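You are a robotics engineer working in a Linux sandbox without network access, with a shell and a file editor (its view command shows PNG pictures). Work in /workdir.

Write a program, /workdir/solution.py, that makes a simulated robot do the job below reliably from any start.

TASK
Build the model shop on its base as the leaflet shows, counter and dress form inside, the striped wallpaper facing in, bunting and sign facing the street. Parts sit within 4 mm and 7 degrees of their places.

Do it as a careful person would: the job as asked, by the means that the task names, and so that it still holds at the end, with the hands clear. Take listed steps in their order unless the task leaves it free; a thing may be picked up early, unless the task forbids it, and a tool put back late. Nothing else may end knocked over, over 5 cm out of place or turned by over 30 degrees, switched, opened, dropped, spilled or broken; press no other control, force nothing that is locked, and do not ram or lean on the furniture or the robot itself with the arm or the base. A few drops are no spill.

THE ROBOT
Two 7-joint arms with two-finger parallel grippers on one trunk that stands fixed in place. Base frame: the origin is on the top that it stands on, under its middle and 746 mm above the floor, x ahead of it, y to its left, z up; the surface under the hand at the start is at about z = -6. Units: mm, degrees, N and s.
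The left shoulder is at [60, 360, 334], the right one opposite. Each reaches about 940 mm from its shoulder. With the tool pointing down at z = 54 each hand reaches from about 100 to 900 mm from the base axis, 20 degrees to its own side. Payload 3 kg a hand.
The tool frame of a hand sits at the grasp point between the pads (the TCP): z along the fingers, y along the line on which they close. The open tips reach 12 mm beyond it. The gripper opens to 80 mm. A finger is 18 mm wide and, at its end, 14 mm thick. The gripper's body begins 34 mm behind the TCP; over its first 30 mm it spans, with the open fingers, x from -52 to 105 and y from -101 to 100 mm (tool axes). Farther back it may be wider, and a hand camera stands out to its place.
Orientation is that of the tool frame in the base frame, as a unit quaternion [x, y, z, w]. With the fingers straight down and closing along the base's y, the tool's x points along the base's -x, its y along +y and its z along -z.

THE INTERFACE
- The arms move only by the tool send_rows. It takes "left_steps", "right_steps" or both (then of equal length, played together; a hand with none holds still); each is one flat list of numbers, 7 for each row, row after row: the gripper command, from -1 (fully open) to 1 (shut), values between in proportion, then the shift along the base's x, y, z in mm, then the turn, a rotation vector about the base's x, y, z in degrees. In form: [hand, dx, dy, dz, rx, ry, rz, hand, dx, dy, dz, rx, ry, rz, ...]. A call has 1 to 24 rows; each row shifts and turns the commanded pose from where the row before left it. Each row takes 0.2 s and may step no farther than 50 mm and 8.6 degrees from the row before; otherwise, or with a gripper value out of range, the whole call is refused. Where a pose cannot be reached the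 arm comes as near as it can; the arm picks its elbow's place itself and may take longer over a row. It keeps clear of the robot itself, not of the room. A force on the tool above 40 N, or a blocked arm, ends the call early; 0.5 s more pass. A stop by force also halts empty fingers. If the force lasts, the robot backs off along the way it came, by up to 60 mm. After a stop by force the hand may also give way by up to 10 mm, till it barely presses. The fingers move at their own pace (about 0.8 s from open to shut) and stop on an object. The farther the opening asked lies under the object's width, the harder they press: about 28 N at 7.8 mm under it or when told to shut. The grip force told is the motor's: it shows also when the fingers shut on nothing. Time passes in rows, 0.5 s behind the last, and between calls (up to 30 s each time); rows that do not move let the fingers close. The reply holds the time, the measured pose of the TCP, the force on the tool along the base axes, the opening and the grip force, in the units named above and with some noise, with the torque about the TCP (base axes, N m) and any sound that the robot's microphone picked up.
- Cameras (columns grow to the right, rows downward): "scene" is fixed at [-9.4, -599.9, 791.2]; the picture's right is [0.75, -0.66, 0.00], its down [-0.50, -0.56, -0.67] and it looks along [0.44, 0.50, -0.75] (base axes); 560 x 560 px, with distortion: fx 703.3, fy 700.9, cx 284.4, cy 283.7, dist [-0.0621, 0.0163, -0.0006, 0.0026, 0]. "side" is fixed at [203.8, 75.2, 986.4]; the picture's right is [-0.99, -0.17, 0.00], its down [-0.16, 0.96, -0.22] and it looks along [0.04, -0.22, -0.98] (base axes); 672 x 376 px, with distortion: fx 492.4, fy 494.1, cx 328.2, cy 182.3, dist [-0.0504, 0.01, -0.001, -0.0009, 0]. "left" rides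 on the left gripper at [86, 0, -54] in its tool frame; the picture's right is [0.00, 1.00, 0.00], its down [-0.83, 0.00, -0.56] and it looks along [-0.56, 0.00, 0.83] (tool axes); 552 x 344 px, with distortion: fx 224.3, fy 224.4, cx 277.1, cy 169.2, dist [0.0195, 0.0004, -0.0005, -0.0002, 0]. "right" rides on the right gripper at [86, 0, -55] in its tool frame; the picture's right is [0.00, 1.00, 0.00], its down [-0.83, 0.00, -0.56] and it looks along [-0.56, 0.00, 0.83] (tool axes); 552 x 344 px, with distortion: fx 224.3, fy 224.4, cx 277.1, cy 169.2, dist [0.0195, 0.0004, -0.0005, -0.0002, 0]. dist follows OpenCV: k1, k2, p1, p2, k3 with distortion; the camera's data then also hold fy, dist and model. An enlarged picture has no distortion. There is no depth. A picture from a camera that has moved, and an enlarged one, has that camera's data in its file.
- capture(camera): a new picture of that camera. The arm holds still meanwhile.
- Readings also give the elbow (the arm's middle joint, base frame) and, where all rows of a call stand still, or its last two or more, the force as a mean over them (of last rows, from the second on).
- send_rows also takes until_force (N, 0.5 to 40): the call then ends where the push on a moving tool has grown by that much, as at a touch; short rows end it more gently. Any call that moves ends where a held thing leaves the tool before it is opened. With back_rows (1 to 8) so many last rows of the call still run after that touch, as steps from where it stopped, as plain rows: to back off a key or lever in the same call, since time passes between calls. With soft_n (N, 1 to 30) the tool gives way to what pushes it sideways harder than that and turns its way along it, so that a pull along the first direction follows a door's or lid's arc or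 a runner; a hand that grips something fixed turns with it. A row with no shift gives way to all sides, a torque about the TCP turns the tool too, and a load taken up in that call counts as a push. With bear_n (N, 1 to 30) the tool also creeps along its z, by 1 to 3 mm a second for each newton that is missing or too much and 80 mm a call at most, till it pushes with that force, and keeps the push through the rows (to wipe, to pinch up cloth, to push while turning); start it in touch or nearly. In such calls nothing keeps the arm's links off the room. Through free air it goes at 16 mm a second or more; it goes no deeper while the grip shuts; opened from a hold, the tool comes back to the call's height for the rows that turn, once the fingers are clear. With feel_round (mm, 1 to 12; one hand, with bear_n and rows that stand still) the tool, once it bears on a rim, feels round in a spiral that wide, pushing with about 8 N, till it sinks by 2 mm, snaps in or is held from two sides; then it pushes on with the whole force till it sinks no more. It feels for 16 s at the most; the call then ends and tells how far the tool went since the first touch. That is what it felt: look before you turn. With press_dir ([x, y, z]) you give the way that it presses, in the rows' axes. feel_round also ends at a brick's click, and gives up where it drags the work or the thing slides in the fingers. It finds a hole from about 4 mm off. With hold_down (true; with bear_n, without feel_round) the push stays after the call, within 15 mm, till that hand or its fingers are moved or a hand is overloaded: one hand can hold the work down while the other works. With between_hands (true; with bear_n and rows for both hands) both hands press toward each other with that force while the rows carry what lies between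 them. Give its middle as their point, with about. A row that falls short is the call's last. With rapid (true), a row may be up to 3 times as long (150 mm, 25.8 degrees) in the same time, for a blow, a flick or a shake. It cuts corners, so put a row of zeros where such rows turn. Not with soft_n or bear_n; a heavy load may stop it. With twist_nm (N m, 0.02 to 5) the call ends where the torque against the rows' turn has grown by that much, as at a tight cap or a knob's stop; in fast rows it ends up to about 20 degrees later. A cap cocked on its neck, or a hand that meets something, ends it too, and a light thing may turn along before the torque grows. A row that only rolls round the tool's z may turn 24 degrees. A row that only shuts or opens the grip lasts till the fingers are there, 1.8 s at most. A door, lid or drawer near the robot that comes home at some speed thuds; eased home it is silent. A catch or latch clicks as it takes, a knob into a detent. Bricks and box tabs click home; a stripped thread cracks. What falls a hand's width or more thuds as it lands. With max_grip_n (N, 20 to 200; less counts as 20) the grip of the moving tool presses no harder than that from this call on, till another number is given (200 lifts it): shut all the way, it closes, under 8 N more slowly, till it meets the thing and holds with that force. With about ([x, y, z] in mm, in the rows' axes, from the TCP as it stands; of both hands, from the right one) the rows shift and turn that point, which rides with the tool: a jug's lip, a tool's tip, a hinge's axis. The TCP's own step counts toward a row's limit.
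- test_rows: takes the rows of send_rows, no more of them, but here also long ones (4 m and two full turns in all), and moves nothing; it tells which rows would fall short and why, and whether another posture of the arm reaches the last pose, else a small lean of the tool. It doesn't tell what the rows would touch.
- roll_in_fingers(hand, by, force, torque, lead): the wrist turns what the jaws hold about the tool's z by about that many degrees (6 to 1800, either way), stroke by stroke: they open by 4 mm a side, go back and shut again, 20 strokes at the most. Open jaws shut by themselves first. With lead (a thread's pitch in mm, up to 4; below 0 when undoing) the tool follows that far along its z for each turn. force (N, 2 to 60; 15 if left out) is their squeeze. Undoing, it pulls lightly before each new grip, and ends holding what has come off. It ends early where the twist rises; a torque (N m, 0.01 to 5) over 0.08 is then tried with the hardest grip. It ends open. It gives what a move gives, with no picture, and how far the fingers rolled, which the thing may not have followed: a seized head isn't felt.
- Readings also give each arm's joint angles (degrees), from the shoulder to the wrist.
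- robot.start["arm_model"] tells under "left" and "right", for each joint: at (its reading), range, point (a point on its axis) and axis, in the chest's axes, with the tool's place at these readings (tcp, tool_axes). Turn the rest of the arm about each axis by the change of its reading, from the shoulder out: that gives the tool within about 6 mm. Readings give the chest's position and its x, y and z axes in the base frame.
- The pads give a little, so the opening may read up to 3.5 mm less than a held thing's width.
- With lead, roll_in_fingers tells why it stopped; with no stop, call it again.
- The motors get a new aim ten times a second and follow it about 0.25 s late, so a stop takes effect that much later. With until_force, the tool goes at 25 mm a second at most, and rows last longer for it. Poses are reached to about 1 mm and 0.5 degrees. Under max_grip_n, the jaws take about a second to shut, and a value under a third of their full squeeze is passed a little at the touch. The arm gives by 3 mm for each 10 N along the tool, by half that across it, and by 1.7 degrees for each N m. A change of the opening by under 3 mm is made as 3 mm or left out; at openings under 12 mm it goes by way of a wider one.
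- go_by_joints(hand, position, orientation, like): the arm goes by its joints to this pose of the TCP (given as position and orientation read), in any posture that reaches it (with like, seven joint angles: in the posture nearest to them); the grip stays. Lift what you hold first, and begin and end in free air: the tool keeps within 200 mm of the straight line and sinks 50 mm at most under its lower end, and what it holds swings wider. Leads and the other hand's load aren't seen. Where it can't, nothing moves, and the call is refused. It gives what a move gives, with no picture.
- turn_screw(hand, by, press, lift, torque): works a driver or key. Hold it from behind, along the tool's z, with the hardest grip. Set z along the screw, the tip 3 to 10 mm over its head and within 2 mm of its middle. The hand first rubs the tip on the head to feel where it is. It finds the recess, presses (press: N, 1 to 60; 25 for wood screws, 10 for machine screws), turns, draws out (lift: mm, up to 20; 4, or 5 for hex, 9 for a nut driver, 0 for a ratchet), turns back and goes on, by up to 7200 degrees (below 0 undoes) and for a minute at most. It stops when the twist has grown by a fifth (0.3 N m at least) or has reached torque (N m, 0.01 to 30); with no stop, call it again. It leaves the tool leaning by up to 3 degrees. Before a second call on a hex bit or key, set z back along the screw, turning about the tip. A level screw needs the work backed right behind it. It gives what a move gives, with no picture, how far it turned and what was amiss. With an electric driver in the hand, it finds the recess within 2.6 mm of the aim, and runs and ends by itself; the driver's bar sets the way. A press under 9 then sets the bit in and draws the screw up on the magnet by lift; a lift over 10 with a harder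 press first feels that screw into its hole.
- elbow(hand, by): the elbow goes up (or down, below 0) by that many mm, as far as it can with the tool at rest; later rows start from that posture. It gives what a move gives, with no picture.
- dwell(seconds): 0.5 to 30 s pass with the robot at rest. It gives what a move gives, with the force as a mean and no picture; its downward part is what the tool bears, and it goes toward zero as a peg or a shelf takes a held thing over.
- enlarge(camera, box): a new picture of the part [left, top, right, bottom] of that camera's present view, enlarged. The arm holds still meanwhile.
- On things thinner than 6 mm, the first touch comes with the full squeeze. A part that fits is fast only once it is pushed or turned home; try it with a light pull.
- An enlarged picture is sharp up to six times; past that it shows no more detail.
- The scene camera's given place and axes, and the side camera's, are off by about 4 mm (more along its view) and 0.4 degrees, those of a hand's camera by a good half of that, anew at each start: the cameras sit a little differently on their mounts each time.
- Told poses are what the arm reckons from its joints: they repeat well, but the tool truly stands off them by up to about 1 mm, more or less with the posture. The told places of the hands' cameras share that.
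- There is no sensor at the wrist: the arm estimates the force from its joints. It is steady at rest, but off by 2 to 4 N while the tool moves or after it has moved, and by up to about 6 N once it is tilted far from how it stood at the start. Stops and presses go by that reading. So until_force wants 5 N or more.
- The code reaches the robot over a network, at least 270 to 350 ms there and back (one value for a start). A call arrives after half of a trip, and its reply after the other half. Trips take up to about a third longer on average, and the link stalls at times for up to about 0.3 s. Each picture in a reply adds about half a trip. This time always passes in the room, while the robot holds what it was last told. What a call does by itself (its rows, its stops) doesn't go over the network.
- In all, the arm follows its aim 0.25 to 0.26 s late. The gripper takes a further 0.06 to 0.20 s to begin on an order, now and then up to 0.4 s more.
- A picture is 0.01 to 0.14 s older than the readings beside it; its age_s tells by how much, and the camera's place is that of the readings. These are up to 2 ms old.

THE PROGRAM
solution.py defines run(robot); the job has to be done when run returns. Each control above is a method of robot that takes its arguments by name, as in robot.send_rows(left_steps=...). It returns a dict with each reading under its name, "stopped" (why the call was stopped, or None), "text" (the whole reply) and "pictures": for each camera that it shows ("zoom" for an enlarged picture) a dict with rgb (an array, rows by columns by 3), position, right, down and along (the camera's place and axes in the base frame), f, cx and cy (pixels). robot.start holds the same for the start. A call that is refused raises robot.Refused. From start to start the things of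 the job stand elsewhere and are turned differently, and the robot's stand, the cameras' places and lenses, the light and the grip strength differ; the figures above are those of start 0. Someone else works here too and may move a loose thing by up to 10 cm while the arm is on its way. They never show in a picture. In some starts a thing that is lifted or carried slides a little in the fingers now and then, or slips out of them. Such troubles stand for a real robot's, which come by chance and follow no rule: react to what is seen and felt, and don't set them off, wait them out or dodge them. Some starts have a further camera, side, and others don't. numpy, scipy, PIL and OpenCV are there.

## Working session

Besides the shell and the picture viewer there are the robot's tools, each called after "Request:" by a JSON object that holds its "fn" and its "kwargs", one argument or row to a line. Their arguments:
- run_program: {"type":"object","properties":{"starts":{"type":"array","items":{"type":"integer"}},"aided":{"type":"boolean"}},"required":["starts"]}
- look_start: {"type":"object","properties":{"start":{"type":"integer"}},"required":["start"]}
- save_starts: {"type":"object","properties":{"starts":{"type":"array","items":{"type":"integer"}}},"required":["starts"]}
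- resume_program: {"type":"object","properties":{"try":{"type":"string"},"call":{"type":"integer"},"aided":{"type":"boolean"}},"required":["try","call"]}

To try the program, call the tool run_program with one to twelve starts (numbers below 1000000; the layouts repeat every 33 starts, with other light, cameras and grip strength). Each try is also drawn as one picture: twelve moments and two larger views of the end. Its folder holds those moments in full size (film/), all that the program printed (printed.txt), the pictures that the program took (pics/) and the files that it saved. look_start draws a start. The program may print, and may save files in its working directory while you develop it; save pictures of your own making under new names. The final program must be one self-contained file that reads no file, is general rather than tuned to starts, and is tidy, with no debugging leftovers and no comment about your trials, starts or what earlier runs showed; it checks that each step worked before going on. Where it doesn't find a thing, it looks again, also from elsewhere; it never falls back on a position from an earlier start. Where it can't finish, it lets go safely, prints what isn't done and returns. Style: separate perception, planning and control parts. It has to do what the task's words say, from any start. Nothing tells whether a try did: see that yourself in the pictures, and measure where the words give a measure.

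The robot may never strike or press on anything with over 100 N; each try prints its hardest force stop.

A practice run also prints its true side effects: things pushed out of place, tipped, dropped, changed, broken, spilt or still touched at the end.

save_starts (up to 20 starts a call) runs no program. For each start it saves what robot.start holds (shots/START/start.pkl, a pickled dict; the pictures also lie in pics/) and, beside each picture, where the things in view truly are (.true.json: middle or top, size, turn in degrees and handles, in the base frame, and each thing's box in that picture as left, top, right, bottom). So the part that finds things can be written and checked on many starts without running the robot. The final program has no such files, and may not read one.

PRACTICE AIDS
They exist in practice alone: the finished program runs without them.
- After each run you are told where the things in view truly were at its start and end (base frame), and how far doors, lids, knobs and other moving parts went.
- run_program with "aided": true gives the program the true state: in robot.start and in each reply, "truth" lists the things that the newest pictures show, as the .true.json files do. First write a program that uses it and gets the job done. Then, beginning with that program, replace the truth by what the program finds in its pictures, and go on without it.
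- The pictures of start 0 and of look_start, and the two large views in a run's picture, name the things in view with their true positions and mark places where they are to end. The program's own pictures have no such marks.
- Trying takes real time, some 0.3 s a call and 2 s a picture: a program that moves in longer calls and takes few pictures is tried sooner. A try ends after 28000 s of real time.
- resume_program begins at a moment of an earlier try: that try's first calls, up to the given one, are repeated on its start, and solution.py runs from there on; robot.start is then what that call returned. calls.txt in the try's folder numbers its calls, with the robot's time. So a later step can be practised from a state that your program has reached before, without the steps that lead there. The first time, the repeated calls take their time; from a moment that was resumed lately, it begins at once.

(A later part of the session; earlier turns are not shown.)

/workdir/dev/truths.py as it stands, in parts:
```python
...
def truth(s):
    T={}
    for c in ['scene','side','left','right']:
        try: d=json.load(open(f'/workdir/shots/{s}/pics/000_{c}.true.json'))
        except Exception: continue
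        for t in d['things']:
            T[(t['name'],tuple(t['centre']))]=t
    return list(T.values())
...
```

```bash
cd /workdir && ls && ls dev dev/src runs && cat dev/src/00_head.py && cat dev/src/40_kin.py
```

```text
dev
pics
runs
shots
solution.py
start0
tmp
dev:
ba2.py
ba_base.py
base.py
geo.py
kin0.py
lib.py
mont.py
plotlay.py
src
truths.py

dev/src:
00_head.py
40_kin.py

runs:
003_start0
004_start0
005_start0
006_start4
007_start4
008_start20
"""Builds the model shop on its base, step by step as the leaflet shows.

Sections: geometry, the kit, perception, planning, control, the job.
Lengths are in mm, angles in degrees, poses are 4 x 4 matrices.
"""
import itertools
from dataclasses import dataclass, field

import cv2
import numpy as np
from scipy import ndimage
from scipy.optimize import least_squares
from scipy.spatial.transform import Rotation

# =============================================================================
# Geometry
# =============================================================================

UP = np.array([0.0, 0.0, 1.0])


def pose(x=0.0, y=0.0, z=0.0, rx=0.0, ry=0.0, rz=0.0):
    """Pose from a shift and a rotation vector."""
    T = np.eye(4)
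    T[:3, :3] = cv2.Rodrigues(np.radians([rx, ry, rz]))[0]
    T[:3, 3] = x, y, z
    return T


def inverse(T):
    out = np.eye(4)
    out[:3, :3] = T[:3, :3].T
    out[:3, 3] = -T[:3, :3].T @ T[:3, 3]
    return out


def apply(T, points):
    return np.asarray(points, float) @ T[:3, :3].T + T[:3, 3]


def shifted(T, by):
    out = T.copy()
    out[:3, 3] += by
    return out


def turn_between(A, B):
    """Rotation vector, in the outer frame, that turns pose A into pose B."""
    return Rotation.from_matrix(B[:3, :3] @ A[:3, :3].T).as_rotvec(degrees=True)


def yaw_of(T):
    return np.degrees(np.arctan2(T[1, 0], T[0, 0]))


def angle_between(a, b):
    return np.degrees(np.arccos(np.clip(unit(a) @ unit(b), -1, 1)))


def norm(v):
    return np.linalg.norm(v, axis=-1)


def unit(v):
    v = np.asarray(v, float)
    return v / np.maximum(norm(v), 1e-9)[..., None]


def dot(a, b):
    return np.einsum("...i,...i->...", a, b)


def wrap(angle, period=360.0):
    return (angle + period / 2) % period - period / 2


# =============================================================================
# Planning: the arms
# =============================================================================

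MIRROR = np.diag([1.0, -1.0, 1.0, 1.0])
LINKS = [(0, 334, 0), (0, 0, -90), (0, 316, 90), (82.5, 0, 90), (-82.5, 384, -90), (0, 0, 90), (88, 0, 90)]
FLANGE_TO_TCP = pose(z=207, rz=180)
PEDESTAL = np.array([60.0, -360.0, 0.0])
JOINT_SIGN = np.array([1, 1, 1, -1, 1, -1, 1])
JOINT_ZERO = np.array([0, 0, 0, 0, 0, 180, 0])
JOINT_LOW = np.array([-164, -99, -164, 6, -164, -33, -209])
JOINT_HIGH = np.array([164, 99, 164, 174, 164, 179, 119])

# Balls (x, y, z, radius) that cover each link; 8 is the hand, in the tool frame.
LINK_BALLS = {
    0: [(0, 0, 30, 72), (0, 0, 105, 60), (-80, 0, 45, 78)],
    1: [(0, -75, 0, 55), (0, -30, 0, 58), (0, 0, -120, 60), (0, 0, -170, 57), (0, -25, -65, 58)],
    2: [(0, 0, 30, 58), (0, 0, 75, 55), (0, -120, 0, 60), (0, -170, 0, 58), (0, -65, 25, 58)],
    3: [(0, 0, -60, 55), (0, 0, -100, 58), (82, 60, 0, 52), (82, 20, 0, 54), (40, 30, -35, 55)],
    4: [(0, 0, 20, 54), (0, 0, 60, 52), (-82, 95, 0, 58), (-82, 60, 0, 55), (-40, 35, 30, 55)],
    5: [(0, 35, 0, 50), (0, 80, 0, 48), (0, 0, -220, 56), (0, 35, -175, 46), (0, 70, -135, 34),
        (0, 85, -95, 34), (0, 90, -50, 38)],
    6: [(0, 0, 5, 48), (45, 10, 0, 48), (88, 35, 0, 46), (88, -10, 0, 46)],
    8: [(0, 0, -130, 46), (0, -55, -122, 30), (0, 55, -122, 30), (86, 0, -56, 24), (55, 0, -75, 12),
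        (-36, 0, -67, 24), (0, 0, -8, 14)] + [(0, y, z, 25) for y in (-77, -38, 0, 38, 77) for z in (-55, -80)],
}
BALL_LINK = np.array([link for link, balls in LINK_BALLS.items() for _ in balls])
BALL_PLACE = np.array([[*ball[:3], 1] for balls in LINK_BALLS.values() for ball in balls], float)
BALL_RADIUS = np.array([ball[3] for balls in LINK_BALLS.values() for ball in balls], float)
# The post between the arms: its foot, its bracket and the mast that leans back.
POST_BALLS = np.array([(0, 0, 15, 60), (25, 0, 95, 38), (-30, 0, 95, 38), (-80, 0, 95, 38)]
                      + [(-0.3 * (z - 100), 0, z, 32) for z in range(140, 900, 45)], float)


def link_frames(hand, joints):
    """Frames 0 to 7 and the tool frame, for any array of postures."""
    angles = np.radians(JOINT_SIGN * np.asarray(joints, float) + JOINT_ZERO)
    T = np.broadcast_to(pose(*PEDESTAL), angles.shape[:-1] + (4, 4))
    frames = [T]
    for k, (a, d, twist) in enumerate(LINKS):
        spin = np.zeros(T.shape)
        spin[..., 0, 0] = spin[..., 1, 1] = np.cos(angles[..., k])
        spin[..., 1, 0] = np.sin(angles[..., k])
        spin[..., 0, 1] = -spin[..., 1, 0]
        spin[..., 2, 2] = spin[..., 3, 3] = 1
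        T = T @ (pose(x=a, rx=twist) @ pose(z=d)) @ spin
        frames.append(T)
    frames = np.stack(frames + [T @ FLANGE_TO_TCP], -3)
    return MIRROR @ frames if hand == "left" else frames


def tool_pose(hand, joints):
    T = link_frames(hand, joints)[..., 8, :, :]
    return T @ MIRROR if hand == "left" else T


def arm_balls(hand, joints):
    return dot(link_frames(hand, joints)[..., BALL_LINK, :3, :], BALL_PLACE[:, None, :])


def postures(hand, T, wrist_angles=np.arange(-204.0, 119.0, 6.0)):
    """All postures within the joint limits that put the tool at T, one row each."""
    flange = (MIRROR @ T @ MIRROR if hand == "left" else T) @ inverse(FLANGE_TO_TCP)
    q7, bend, flip = (g.ravel() for g in np.meshgrid(np.radians(wrist_angles), [1, -1], [1, -1]))
    c7, s7 = np.cos(q7)[:, None], np.sin(q7)[:, None]
    x6, y6 = c7 * flange[:3, 0] - s7 * flange[:3, 1], -flange[:3, 2]
    reach = flange[:3, 3] - 88 * x6 - PEDESTAL - 334 * UP
    upper, fore = np.hypot(316, 82.5), np.hypot(384, 82.5)
    with np.errstate(invalid="ignore", divide="ignore"):
        q4 = (-np.arctan2(82.5, 316) - np.arctan2(82.5, 384)
              - np.arccos((dot(reach, reach) - upper ** 2 - fore ** 2) / (2 * upper * fore)))
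        c4, s4 = np.cos(q4)[:, None], np.sin(q4)[:, None]
        across, along = 316 * s4 + 82.5 * c4 - 82.5, 316 * c4 - 82.5 * s4 + 384
        u, v = dot(reach, x6), reach @ y6
        q6 = np.arctan2(u, v) + bend * np.arccos(along[:, 0] / np.hypot(u, v))
        c6, s6 = np.cos(q6)[:, None], np.sin(q6)[:, None]
        z5, x5 = s6 * x6 + c6 * y6, c6 * x6 - s6 * y6
        x4 = (reach - along * z5) / across
        q5 = np.arctan2(-dot(x5, np.cross(x4, z5)), dot(x5, x4))
        z3, x3 = s4 * x4 + c4 * z5, c4 * x4 - s4 * z5
        q1, q2 = np.arctan2(flip * z3[:, 1], flip * z3[:, 0]), flip * np.arccos(np.clip(z3[:, 2], -1, 1))
        x2 = np.stack([np.cos(q2) * np.cos(q1), np.cos(q2) * np.sin(q1), -np.sin(q2)], -1)
        q3 = np.arctan2(np.cos(q1) * x3[:, 1] - np.sin(q1) * x3[:, 0], dot(x3, x2))
        joints = (np.degrees(np.stack([q1, q2, q3, q4, q5, q6, q7], -1)) - JOINT_ZERO) * JOINT_SIGN
        joints[:, 5] = wrap(joints[:, 5] - 73) + 73
        return joints[((joints > JOINT_LOW) & (joints < JOINT_HIGH)).all(1)]
```

```bash
cd /workdir && cat dev/base.py dev/geo.py dev/mont.py dev/lib.py dev/truths.py && cat solution.py | head -150
```

```text
import numpy as np, json, pickle
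from scipy.spatial.transform import Rotation as Rot
from PIL import Image
CAM_T=np.array([86.,0,-54.5])
def down(yaw, pitch=0.):
    # tool pointing down; camera looks toward azimuth yaw; pitch tips the view upward
    return Rot.from_euler('z',yaw,degrees=True)*Rot.from_euler('y',-pitch,degrees=True)*Rot.from_quat([0,1,0,0])
class Arm:
    def __init__(s,robot,hand):
        s.r=robot;s.h=hand;s.g=-1;s.last=robot.start
        s.p=np.array(robot.start[hand+'_position']);s.R=Rot.from_quat(robot.start[hand+'_orientation'])
    def sync(s):
        s.p=np.array(s.last[s.h+'_position']);s.R=Rot.from_quat(s.last[s.h+'_orientation'])
    def move(s,p,R=None,step=45,**kw):
        R=s.R if R is None else R
        d=np.array(p,float)-s.p; rv=(R*s.R.inv()).as_rotvec(degrees=True)
        n=int(max(1,np.ceil(np.linalg.norm(d)/step),np.ceil(np.linalg.norm(rv)/8.4)))
        row=[s.g,*(d/n),*(rv/n)]
        while n>0:
            k=min(n,24);n-=k
            s.last=s.r.send_rows(**{s.h+'_steps':[float(v) for v in row]*k},**kw)
            if s.last['stopped']: print('STOP',s.last['text']); s.sync(); return s.last
        s.p=np.array(p,float);s.R=R
        e=np.array(s.last[s.h+'_position'])-s.p
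        if np.linalg.norm(e)>2: print('short',e,s.last['text']); s.sync()
        return s.last
    def look(s,target,dist,yaw,pitch):
        R=down(yaw,pitch); al=R.apply([-0.563,0,0.8265])
        c=np.array(target)-dist*al
        return s.move(c-R.apply(CAM_T),R)
def save(name,p):
    Image.fromarray(p['rgb']).save(name+'.png'); pickle.dump(p,open(name+'.pkl','wb'))
def proj(p,X):
    d=np.asarray(X,float)-p['position']; x=d@p['right'];y=d@p['down'];z=d@p['along']
    return np.stack([p['cx']+p['f']*x/z,p['cy']+p.get('fy',p['f'])*y/z],-1)
def camnow(arm):
    return dict(position=arm.p+arm.R.apply(CAM_T),right=arm.R.apply([0,1,0]),down=arm.R.apply([-.8265,0,-.563]),along=arm.R.apply([-.563,0,.8265]),f=224.3,cx=277.1,cy=169.2)
def zoom(arm,X,halfw,name):
    c=camnow(arm);u,v=proj(c,X); z=(np.array(X)-c['position'])@c['along']; h=max(46,halfw*224.3/z); k=h*344/552
    b=[max(0,u-h),max(0,v-k),min(552,u+h),min(344,v+k)]
    r=arm.r.enlarge(camera=arm.h,box=[int(round(x)) for x in b]); save(name,r['pictures']['zoom']); return r
def truths(robot):
    T={}
    for t in robot.start['truth']:
        n=t['name']
        while n in T: n+='2'
        T[n]=t
    return T
def goj(A,p,Rr,like=None):
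    try:
        A.last=A.r.go_by_joints(hand=A.h,position=list(map(float,p)),orientation=list(map(float,Rr.as_quat())),**({'like':like} if like else {})); A.p=np.array(p,float);A.R=Rr; return True
    except A.r.Refused as e: print('refused',A.h,p,e); return False
def grip(A,w,n=5,**kw):
    A.g=1-w/40; A.last=A.r.send_rows(**{A.h+'_steps':[A.g,0,0,0,0,0,0]*n},**kw); return A.last
def st(A,tag=''):
    r=A.last;h=A.h;print(tag,r['time'],r[h+'_position'],'F',r[h+'_contact_force'],'T',r[h+'_wrist_torque'],'w',r[h+'_width'],r[h+'_gripper_force'],r['stopped'],[l for l in r['text'].split('\n') if not l.startswith(('left_','right_','chest','time','left joints','right joints'))])
import numpy as np, cv2, pickle
from scipy.spatial.transform import Rotation as Rot
from scipy.optimize import least_squares
def load(f): return pickle.load(open(f,'rb'))
def T6(v):
    T=np.eye(4);T[:3,:3]=Rot.from_rotvec(np.radians(v[3:])).as_matrix();T[:3,3]=v[:3];return T
def camT(p):
    T=np.eye(4);M=np.c_[p['right'],p['down'],p['along']];u,_,vt=np.linalg.svd(M);T[:3,:3]=u@vt;T[:3,3]=p['position'];return T
def proj(p,T,X):
    c=(np.asarray(X,float)-T[:3,3])@T[:3,:3];x=c[...,0]/c[...,2];y=c[...,1]/c[...,2]
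    if 'dist' in p:
        k1,k2,p1,p2,_=p['dist'];r=x*x+y*y;g=1+k1*r+k2*r*r
        x,y=x*g+2*p1*x*y+p2*(r+2*x*x),y*g+p1*(r+2*y*y)+2*p2*x*y
    return np.stack([p['cx']+p['f']*x,p['cy']+p.get('fy',p['f'])*y],-1)
def app(T,X): return np.asarray(X,float)@T[:3,:3].T+T[:3,3]
def rectify(p,T,O,u,v,W,H,k):
    a,b=np.meshgrid((np.arange(int(W*k))+.5)/k-W/2,H/2-(np.arange(int(H*k))+.5)/k)
    X=np.array(O)+a[...,None]*np.array(u)+b[...,None]*np.array(v)
    m=proj(p,T,X).astype(np.float32)
    return cv2.remap(p['rgb'],m[...,0],m[...,1],cv2.INTER_CUBIC)
def grid(im,W,H,k,st=10):
    im=im.copy()
    for x in range(-int(W/2//st)*st,int(W/2)+1,st):
        c=int((x+W/2)*k);im[::3,min(c,im.shape[1]-1)]=(0,255,0);cv2.putText(im,str(x),(c+1,10),0,.35,(0,255,255))
    for y in range(-int(H/2//st)*st,int(H/2)+1,st):
        c=int((H/2-y)*k);im[min(c,im.shape[0]-1),::3]=(0,255,0);cv2.putText(im,str(y),(1,c-1),0,.35,(0,255,255))
    return im
def sv(im,n='m'): cv2.imwrite(f'/workdir/tmp/{n}.png',im[...,::-1])
def rect_pts(r,step=3,m=0.8):
    cx,cy,w,h=r;P=[];D=[];N=[]
    for (nx,ny) in[(1,0),(0,1),(-1,0),(0,-1)]:
        L=(h if nx else w)-2*m;n=max(2,int(L/step));t=(np.arange(n)+.5)/n*L-L/2
        for q in t: P.append((nx*.5,ny*.5,q*abs(ny)/w,q*abs(nx)/h));D.append((-ny,nx,0));N.append((nx,ny,0))
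    return np.array(P),np.array(D,float),np.array(N,float)
def search(img,uv,n,R,pol=1):
    t=np.stack([-n[:,1],n[:,0]],1);k=np.arange(-R,R+.01,.5);w=np.array([-1.5,-.5,.5,1.5])
    G=uv[:,None,None]+k[None,:,None,None]*n[:,None,None]+w[None,None,:,None]*t[:,None,None]
    G=G.astype(np.float32).reshape(len(uv),-1,2)
    pr=cv2.remap(img,G[...,0],G[...,1],cv2.INTER_LINEAR).reshape(len(uv),len(k),4,-1).mean(2)
    d=pr[:,2:]-pr[:,:-2];g=d.mean(-1)*pol if pol else np.linalg.norm(d,axis=-1)
    i=np.clip(np.argmax(g,1),1,g.shape[1]-2);a=np.arange(len(uv));g0,g1,g2=g[a,i-1],g[a,i],g[a,i+1]
    off=k[1:-1][i]+.5*np.clip(.5*(g0-g2)/np.minimum(g0-2*g1+g2,-1e-6),-1,1)
    ok=(uv[:,0]>R+2)&(uv[:,0]<img.shape[1]-R-3)&(uv[:,1]>R+2)&(uv[:,1]<img.shape[0]-R-3)
    return off,g1*ok
import sys,glob
from PIL import Image,ImageDraw
def mont(files,cols,out,rot=0,scale=1,label=True):
    ims=[Image.open(f).convert('RGB') for f in files]
    if rot: ims=[i.rotate(rot) for i in ims]
    if scale!=1: ims=[i.resize((int(i.width*scale),int(i.height*scale)),Image.LANCZOS) for i in ims]
    w=max(i.width for i in ims);h=max(i.height for i in ims)
    W=Image.new('RGB',(w*cols,h*((len(ims)+cols-1)//cols)))
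    for k,(i,f) in enumerate(zip(ims,files)):
        W.paste(i,((k%cols)*w,(k//cols)*h))
        if label: ImageDraw.Draw(W).text(((k%cols)*w+3,(k//cols)*h+3),f.split('/')[-1][:-4],fill=(0,255,255))
    W.save(out)
if __name__=='__main__':
    mont(sys.argv[4:],int(sys.argv[1]),'/workdir/tmp/m.png',int(sys.argv[2]),float(sys.argv[3]))
import glob
def source(pats=('*',)):
    fs=sorted(set(f for p in pats for f in glob.glob(f'/workdir/dev/src/{p}.py')))
    return ''.join(open(f).read() for f in fs)
import json,glob,pickle,numpy as np
def truth(s):
    T={}
    for c in ['scene','side','left','right']:
        try: d=json.load(open(f'/workdir/shots/{s}/pics/000_{c}.true.json'))
        except Exception: continue
        for t in d['things']:
            T[(t['name'],tuple(t['centre']))]=t
    return list(T.values())
if __name__=='__main__':
    for s in range(33):
        d=pickle.load(open(f'/workdir/shots/{s}/start.pkl','rb'))
        print('---',s,list(d['pictures']),d['left_position'],d['right_position'],d['pictures']['scene']['position'],d['pictures'].get('side',{}).get('position'))
        if s<6:
          for t in truth(s): print('   ',t['name'],t['centre'],t['size'],t['yaw'],t['tilt'],t['foot_top_z'],{k:v for k,v in t.items() if k not in('name','centre','size','yaw','tilt','foot_top_z','box')})
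"""Builds the model shop on its base, step by step as the leaflet shows.

Sections: geometry, the kit, perception, planning, control, the job.
Lengths are in mm, angles in degrees, poses are 4 x 4 matrices.
"""
import itertools
from dataclasses import dataclass, field

import cv2
import numpy as np
from scipy import ndimage
from scipy.optimize import least_squares
from scipy.spatial.transform import Rotation

# =============================================================================
# Geometry
# =============================================================================

UP = np.array([0.0, 0.0, 1.0])


def pose(x=0.0, y=0.0, z=0.0, rx=0.0, ry=0.0, rz=0.0):
    """Pose from a shift and a rotation vector."""
    T = np.eye(4)
    T[:3, :3] = cv2.Rodrigues(np.radians([rx, ry, rz]))[0]
    T[:3, 3] = x, y, z
    return T


def inverse(T):
    out = np.eye(4)
    out[:3, :3] = T[:3, :3].T
    out[:3, 3] = -T[:3, :3].T @ T[:3, 3]
    return out


def apply(T, points):
    return np.asarray(points, float) @ T[:3, :3].T + T[:3, 3]


def shifted(T, by):
    out = T.copy()
    out[:3, 3] += by
    return out


def turn_between(A, B):
    """Rotation vector, in the outer frame, that turns pose A into pose B."""
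    return Rotation.from_matrix(B[:3, :3] @ A[:3, :3].T).as_rotvec(degrees=True)


def yaw_of(T):
    return np.degrees(np.arctan2(T[1, 0], T[0, 0]))


def angle_between(a, b):
    return np.degrees(np.arccos(np.clip(unit(a) @ unit(b), -1, 1)))


def norm(v):
    return np.linalg.norm(v, axis=-1)


def unit(v):
    v = np.asarray(v, float)
    return v / np.maximum(norm(v), 1e-9)[..., None]


def dot(a, b):
    return np.einsum("...i,...i->...", a, b)


def wrap(angle, period=360.0):
    return (angle + period / 2) % period - period / 2


# =============================================================================
# Planning: the arms
# =============================================================================

MIRROR = np.diag([1.0, -1.0, 1.0, 1.0])
LINKS = [(0, 334, 0), (0, 0, -90), (0, 316, 90), (82.5, 0, 90), (-82.5, 384, -90), (0, 0, 90), (88, 0, 90)]
FLANGE_TO_TCP = pose(z=207, rz=180)
PEDESTAL = np.array([60.0, -360.0, 0.0])
JOINT_SIGN = np.array([1, 1, 1, -1, 1, -1, 1])
JOINT_ZERO = np.array([0, 0, 0, 0, 0, 180, 0])
JOINT_LOW = np.array([-164, -99, -164, 6, -164, -33, -209])
JOINT_HIGH = np.array([164, 99, 164, 174, 164, 179, 119])

# Balls (x, y, z, radius) that cover each link; 8 is the hand, in the tool frame.
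LINK_BALLS = {
    0: [(0, 0, 30, 72), (0, 0, 105, 60), (-80, 0, 45, 78)],
    1: [(0, -75, 0, 55), (0, -30, 0, 58), (0, 0, -120, 60), (0, 0, -170, 57), (0, -25, -65, 58)],
    2: [(0, 0, 30, 58), (0, 0, 75, 55), (0, -120, 0, 60), (0, -170, 0, 58), (0, -65, 25, 58)],
    3: [(0, 0, -60, 55), (0, 0, -100, 58), (82, 60, 0, 52), (82, 20, 0, 54), (40, 30, -35, 55)],
    4: [(0, 0, 20, 54), (0, 0, 60, 52), (-82, 95, 0, 58), (-82, 60, 0, 55), (-40, 35, 30, 55)],
    5: [(0, 35, 0, 50), (0, 80, 0, 48), (0, 0, -220, 56), (0, 35, -175, 46), (0, 70, -135, 34),
        (0, 85, -95, 34), (0, 90, -50, 38)],
    6: [(0, 0, 5, 48), (45, 10, 0, 48), (88, 35, 0, 46), (88, -10, 0, 46)],
    8: [(0, 0, -130, 46), (0, -55, -122, 30), (0, 55, -122, 30), (86, 0, -56, 24), (55, 0, -75, 12),
        (-36, 0, -67, 24), (0, 0, -8, 14)] + [(0, y, z, 25) for y in (-77, -38, 0, 38, 77) for z in (-55, -80)],
}
BALL_LINK = np.array([link for link, balls in LINK_BALLS.items() for _ in balls])
BALL_PLACE = np.array([[*ball[:3], 1] for balls in LINK_BALLS.values() for ball in balls], float)
BALL_RADIUS = np.array([ball[3] for balls in LINK_BALLS.values() for ball in balls], float)
# The post between the arms: its foot, its bracket and the mast that leans back.
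POST_BALLS = np.array([(0, 0, 15, 60), (25, 0, 95, 38), (-30, 0, 95, 38), (-80, 0, 95, 38)]
                      + [(-0.3 * (z - 100), 0, z, 32) for z in range(140, 900, 45)], float)


def link_frames(hand, joints):
    """Frames 0 to 7 and the tool frame, for any array of postures."""
    angles = np.radians(JOINT_SIGN * np.asarray(joints, float) + JOINT_ZERO)
    T = np.broadcast_to(pose(*PEDESTAL), angles.shape[:-1] + (4, 4))
    frames = [T]
    for k, (a, d, twist) in enumerate(LINKS):
        spin = np.zeros(T.shape)
        spin[..., 0, 0] = spin[..., 1, 1] = np.cos(angles[..., k])
        spin[..., 1, 0] = np.sin(angles[..., k])
        spin[..., 0, 1] = -spin[..., 1, 0]
        spin[..., 2, 2] = spin[..., 3, 3] = 1
        T = T @ (pose(x=a, rx=twist) @ pose(z=d)) @ spin
        frames.append(T)
    frames = np.stack(frames + [T @ FLANGE_TO_TCP], -3)
    return MIRROR @ frames if hand == "left" else frames


def tool_pose(hand, joints):
    T = link_frames(hand, joints)[..., 8, :, :]
    return T @ MIRROR if hand == "left" else T


def arm_balls(hand, joints):
    return dot(link_frames(hand, joints)[..., BALL_LINK, :3, :], BALL_PLACE[:, None, :])


def postures(hand, T, wrist_angles=np.arange(-204.0, 119.0, 6.0)):
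    """All postures within the joint limits that put the tool at T, one row each."""
    flange = (MIRROR @ T @ MIRROR if hand == "left" else T) @ inverse(FLANGE_TO_TCP)
    q7, bend, flip = (g.ravel() for g in np.meshgrid(np.radians(wrist_angles), [1, -1], [1, -1]))
    c7, s7 = np.cos(q7)[:, None], np.sin(q7)[:, None]
    x6, y6 = c7 * flange[:3, 0] - s7 * flange[:3, 1], -flange[:3, 2]
    reach = flange[:3, 3] - 88 * x6 - PEDESTAL - 334 * UP
    upper, fore = np.hypot(316, 82.5), np.hypot(384, 82.5)
    with np.errstate(invalid="ignore", divide="ignore"):
        q4 = (-np.arctan2(82.5, 316) - np.arctan2(82.5, 384)
              - np.arccos((dot(reach, reach) - upper ** 2 - fore ** 2) / (2 * upper * fore)))
        c4, s4 = np.cos(q4)[:, None], np.sin(q4)[:, None]
        across, along = 316 * s4 + 82.5 * c4 - 82.5, 316 * c4 - 82.5 * s4 + 384
        u, v = dot(reach, x6), reach @ y6
```

View /workdir/start0/pics/000_scene.png

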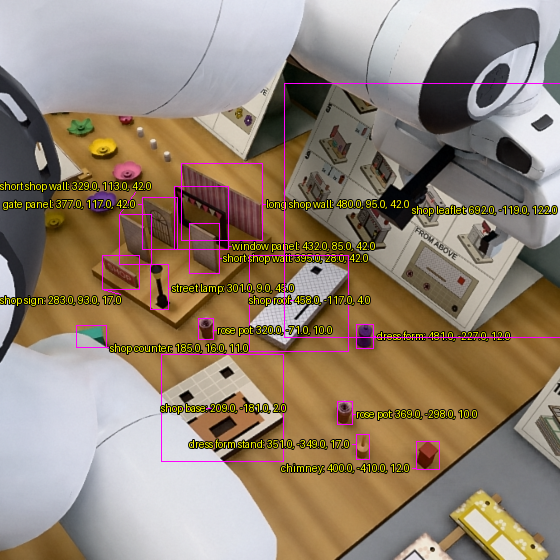

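```bash
cd /workdir && ls runs/004_start0/*.png runs/005_start0/*.png runs/006_start4/*.png runs/007_start4/*.png | xargs -n1 basename | tr '\n' ' '; cat runs/004_start0/printed.txt | head -50
```

```text
chimney.png dress_form.png dress_form_stand.png film.png leaf.png leafz00.png leafz01.png leafz02.png leafz03.png leafz10.png leafz11.png leafz12.png leafz13.png leafz20.png leafz21.png leafz22.png leafz23.png rose_pot2.png shop_base.png shop_roof.png counter.png film.png gate_panel0.png gate_panel2.png grip0.png grip1.png grip2.png long_shop_wall0.png long_shop_wall2.png rack0.png rack1.png rack2.png shop_sign0.png shop_sign2.png short_shop_wall0.png short_shop_wall2.png short_shop_wall20.png short_shop_wall22.png street_lamp0.png street_lamp1.png street_lamp2.png window_panel0.png window_panel2.png base_left0.png base_left1.png base_left2.png base_left4.png base_left5.png base_left6.png base_left7.png base_left8.png base_left9.png base_right0.png base_right1.png base_right2.png base_right3.png base_right4.png base_right5.png base_right6.png base_right7.png base_right8.png base_right9.png basez_left2_0.png basez_left2_1.png basez_left2_2.png basez_left8_0.png basez_left8_1.png basez_left8_2.png basez_right2_0.png basez_right2_1.png basez_right2_2.png basez_right8_0.png basez_right8_1.png basez_right8_2.png film.png roof_left0.png roof_left1.png roof_left2.png roof_left3.png roof_left4.png roof_right0.png roof_right1.png roof_right2.png roof_right3.png roof_right4.png chimney_edge.png chimney_face.png chimney_own.png chimney_ownz.png chimney_under.png dress_form_edge.png dress_form_face.png dress_form_own.png dress_form_ownz.png dress_form_stand_edge.png dress_form_stand_face.png dress_form_stand_own.png dress_form_stand_ownz.png dress_form_stand_under.png dress_form_under.png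 film.png gate_panel_edge.png gate_panel_face.png gate_panel_own.png gate_panel_ownz.png gate_panel_tab.png gate_panel_under.png long_shop_wall_edge.png long_shop_wall_face.png long_shop_wall_own.png long_shop_wall_ownz.png long_shop_wall_tab.png long_shop_wall_under.png rose_pot_edge.png rose_pot_face.png rose_pot_own.png rose_pot_ownz.png rose_pot_under.png shop_counter_edge.png shop_counter_face.png shop_counter_own.png shop_counter_ownz.png shop_counter_under.png shop_roof_edge.png shop_roof_face.png shop_roof_own.png shop_roof_ownz.png shop_roof_tab.png shop_roof_under.png short_shop_wall_edge.png short_shop_wall_face.png short_shop_wall_own.png short_shop_wall_ownz.png short_shop_wall_tab.png short_shop_wall_under.png street_lamp_edge.png street_lamp_face.png street_lamp_own.png street_lamp_ownz.png street_lamp_tab.png street_lamp_under.png window_panel_edge.png window_panel_face.png window_panel_own.png window_panel_ownz.png window_panel_tab.png window_panel_under.png <class 'list'> [{'name': 'shop base', 'centre': [209.0, -181.0, 2.0], 'size': [203.0, 124.0, 15.0], 'yaw': 176.0, 'tilt': 0, 'foot_top_z': [-6.0, 9.0]}, {'name': 'shop counter', 'centre': [185.0, 16.0, 11.0], 'size': [36.0, 19.0, 34.0], 'yaw': -26.0, 'tilt': 0, 'foot_top_z': [-6.0, 28.0]}, {'name': 'dress form stand', 'centre': [351.0, -349.0, 17.0], 'size': [15.0, 15.0, 47.0], 'yaw': -163.0, 'tilt': 0, 'foot_top_z': [-6.0, 41.0]}, {'name': 'dress form', 'centre': [481.0, -227.0, 12.0], 'size': [20.0, 20.0, 35.0], 'yaw': 15.0, 'tilt': 0, 'foot_top_z': [-6.0, 29.0]}, {'name': 'long shop wall', 'centre': [480.
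short [ 155.17106274 -288.62893726  -12.13      ] time: 30.6
left_position: [450.8, 399.4, 380.0]
left_orientation: [0.0, 1.0, 0.0, 0.0]
left_contact_force: [-0.9, -0.1, -1.2]
left_wrist_torque: [-0.11, -0.14, -0.04]
left_width: 80.0
left_gripper_force: 0.1
left_joint angles: [5.7, -29.8, -10.0, 140.6, -5.3, 68.9, -1.0]
left_elbow: [-25.0, 383.1, 648.9]
right_position: [313.4, -299.4, 126.2]
right_orientation: [-0.108, 0.994, -0.002, 0.0]
right_contact_force: [0.2, 0.3, 1.9]
right_wrist_torque: [-0.07, 0.15, -0.08]
right_width: 80.0
right_gripper_force: 0.0
right_joint angles: [-42.4, -75.8, 86.4, 173.7, 84.7, 76.1, -48.3]
right_elbow: [-110.1, -94.1, 416.1]
right hand out of reach, approached as far as the arm can: row 4 (row 4: the arm would meet the robot's body; short by 39.0 mm and 4.0 degrees)
right joints allow a turn about the tool's z of: [90.0, -160.0]
chest position: [-0.0, -0.1, 333.9]
chest axes: [[1.0, 0.0, 0.0], [0.0, 1.0, 0.0], [0.0, 0.0, 1.0]]
Traceback (most recent call last):
  File "solution.py", line 64, in run
    R.look(C(n),dist,yaw,pitch); zoom(R,C(n),hw,n.replace(' ','_'))
                                 ~~~~^^^^^^^^^^^^^^^^^^^^^^^^^^^^^^
  File "solution.py", line 41, in zoom
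    r=arm.r.enlarge(camera=arm.h,box=[int(round(x)) for x in b]); save(name,r['pictures']['zoom']); return r
Refused: 717 is not a number from 0 to 552
```

```bash
cd /workdir && python3 dev/mont.py 2 0 1.5 start0/pics/000_right.png start0/pics/000_left.png start0/pics/000_side.png; cat start0/pics/000_right.json; python3 -c "
import sys;sys.path.insert(0,'dev')
from truths import *
for t in truth(0): print({k:v for k,v in t.items() if k!='box'})
"
```

```text
{"position": [360.2, -338.3, 387.5], "right": [-0.0012, 1.0, -0.0001], "down": [0.8277, 0.001, 0.5612], "along": [0.5612, 0.0006, -0.8277], "f": 224.3, "cx": 277.1, "cy": 169.2, "fy": 224.4, "dist": [0.0195, 0.0004, -0.0005, -0.0002, 0], "model": "radial", "age_s": 0.035}{'name': 'shop base', 'centre': [209.0, -181.0, 2.0], 'size': [203.0, 124.0, 15.0], 'yaw': 176.0, 'tilt': 0, 'foot_top_z': [-6.0, 9.0]}
{'name': 'shop counter', 'centre': [185.0, 16.0, 11.0], 'size': [36.0, 19.0, 34.0], 'yaw': -26.0, 'tilt': 0, 'foot_top_z': [-6.0, 28.0]}
{'name': 'dress form stand', 'centre': [351.0, -349.0, 17.0], 'size': [15.0, 15.0, 47.0], 'yaw': -163.0, 'tilt': 0, 'foot_top_z': [-6.0, 41.0]}
{'name': 'dress form', 'centre': [481.0, -227.0, 12.0], 'size': [20.0, 20.0, 35.0], 'yaw': 15.0, 'tilt': 0, 'foot_top_z': [-6.0, 29.0]}
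{'name': 'long shop wall', 'centre': [480.0, 95.0, 42.0], 'size': [160.0, 4.0, 84.0], 'yaw': -78.0, 'tilt': 0, 'foot_top_z': [0.0, 84.0]}
{'name': 'short shop wall', 'centre': [329.0, 113.0, 42.0], 'size': [47.0, 4.0, 84.0], 'yaw': -78.0, 'tilt': 0, 'foot_top_z': [0.0, 84.0]}
{'name': 'short shop wall', 'centre': [395.0, 28.0, 42.0], 'size': [47.0, 4.0, 84.0], 'yaw': -78.0, 'tilt': 0, 'foot_top_z': [0.0, 84.0]}
{'name': 'gate panel', 'centre': [377.0, 117.0, 42.0], 'size': [58.0, 4.0, 84.0], 'yaw': -78.0, 'tilt': 0, 'foot_top_z': [0.0, 84.0]}
{'name': 'window panel', 'centre': [432.0, 85.0, 42.0], 'size': [101.0, 4.0, 84.0], 'yaw': -78.0, 'tilt': 0, 'foot_top_z': [0.0, 84.0]}
{'name': 'shop roof', 'centre': [458.0, -117.0, 4.0], 'size': [169.0, 62.0, 19.0], 'yaw': 14.0, 'tilt': 0, 'foot_top_z': [-6.0, 13.0]}
{'name': 'shop sign', 'centre': [283.0, 93.0, 17.0], 'size': [68.0, 4.0, 35.0], 'yaw': -78.0, 'tilt': 0, 'foot_top_z': [0.0, 35.0]}
{'name': 'chimney', 'centre': [400.0, -410.0, 12.0], 'size': [17.0, 17.0, 35.0], 'yaw': 180.0, 'tilt': 0, 'foot_top_z': [-6.0, 29.0]}
{'name': 'rose pot', 'centre': [320.0, -71.0, 10.0], 'size': [20.0, 20.0, 33.0], 'yaw': -118.0, 'tilt': 0, 'foot_top_z': [-6.0, 27.0]}
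{'name': 'rose pot', 'centre': [369.0, -298.0, 10.0], 'size': [20.0, 20.0, 33.0], 'yaw': -177.0, 'tilt': 0, 'foot_top_z': [-6.0, 27.0]}
{'name': 'street lamp', 'centre': [301.0, 9.0, 45.0], 'size': [18.0, 18.0, 91.0], 'yaw': -78.0, 'tilt': 0, 'foot_top_z': [-1.0, 91.0]}
{'name': 'shop leaflet', 'centre': [692.0, -119.0, 122.0], 'size': [405.0, 185.0, 256.0], 'yaw': -91.0, 'tilt': 0, 'foot_top_z': [-6.0, 250.0]}
```

```bash
cd /workdir && python3 dev/mont.py 3 180 1 runs/004_start0/{leaf,chimney,dress_form,dress_form_stand,rose_pot2,shop_base,shop_roof}.png runs/005_start0/{counter,rack0,rack1,rack2,street_lamp0}.png
```

```text
(no output)
```

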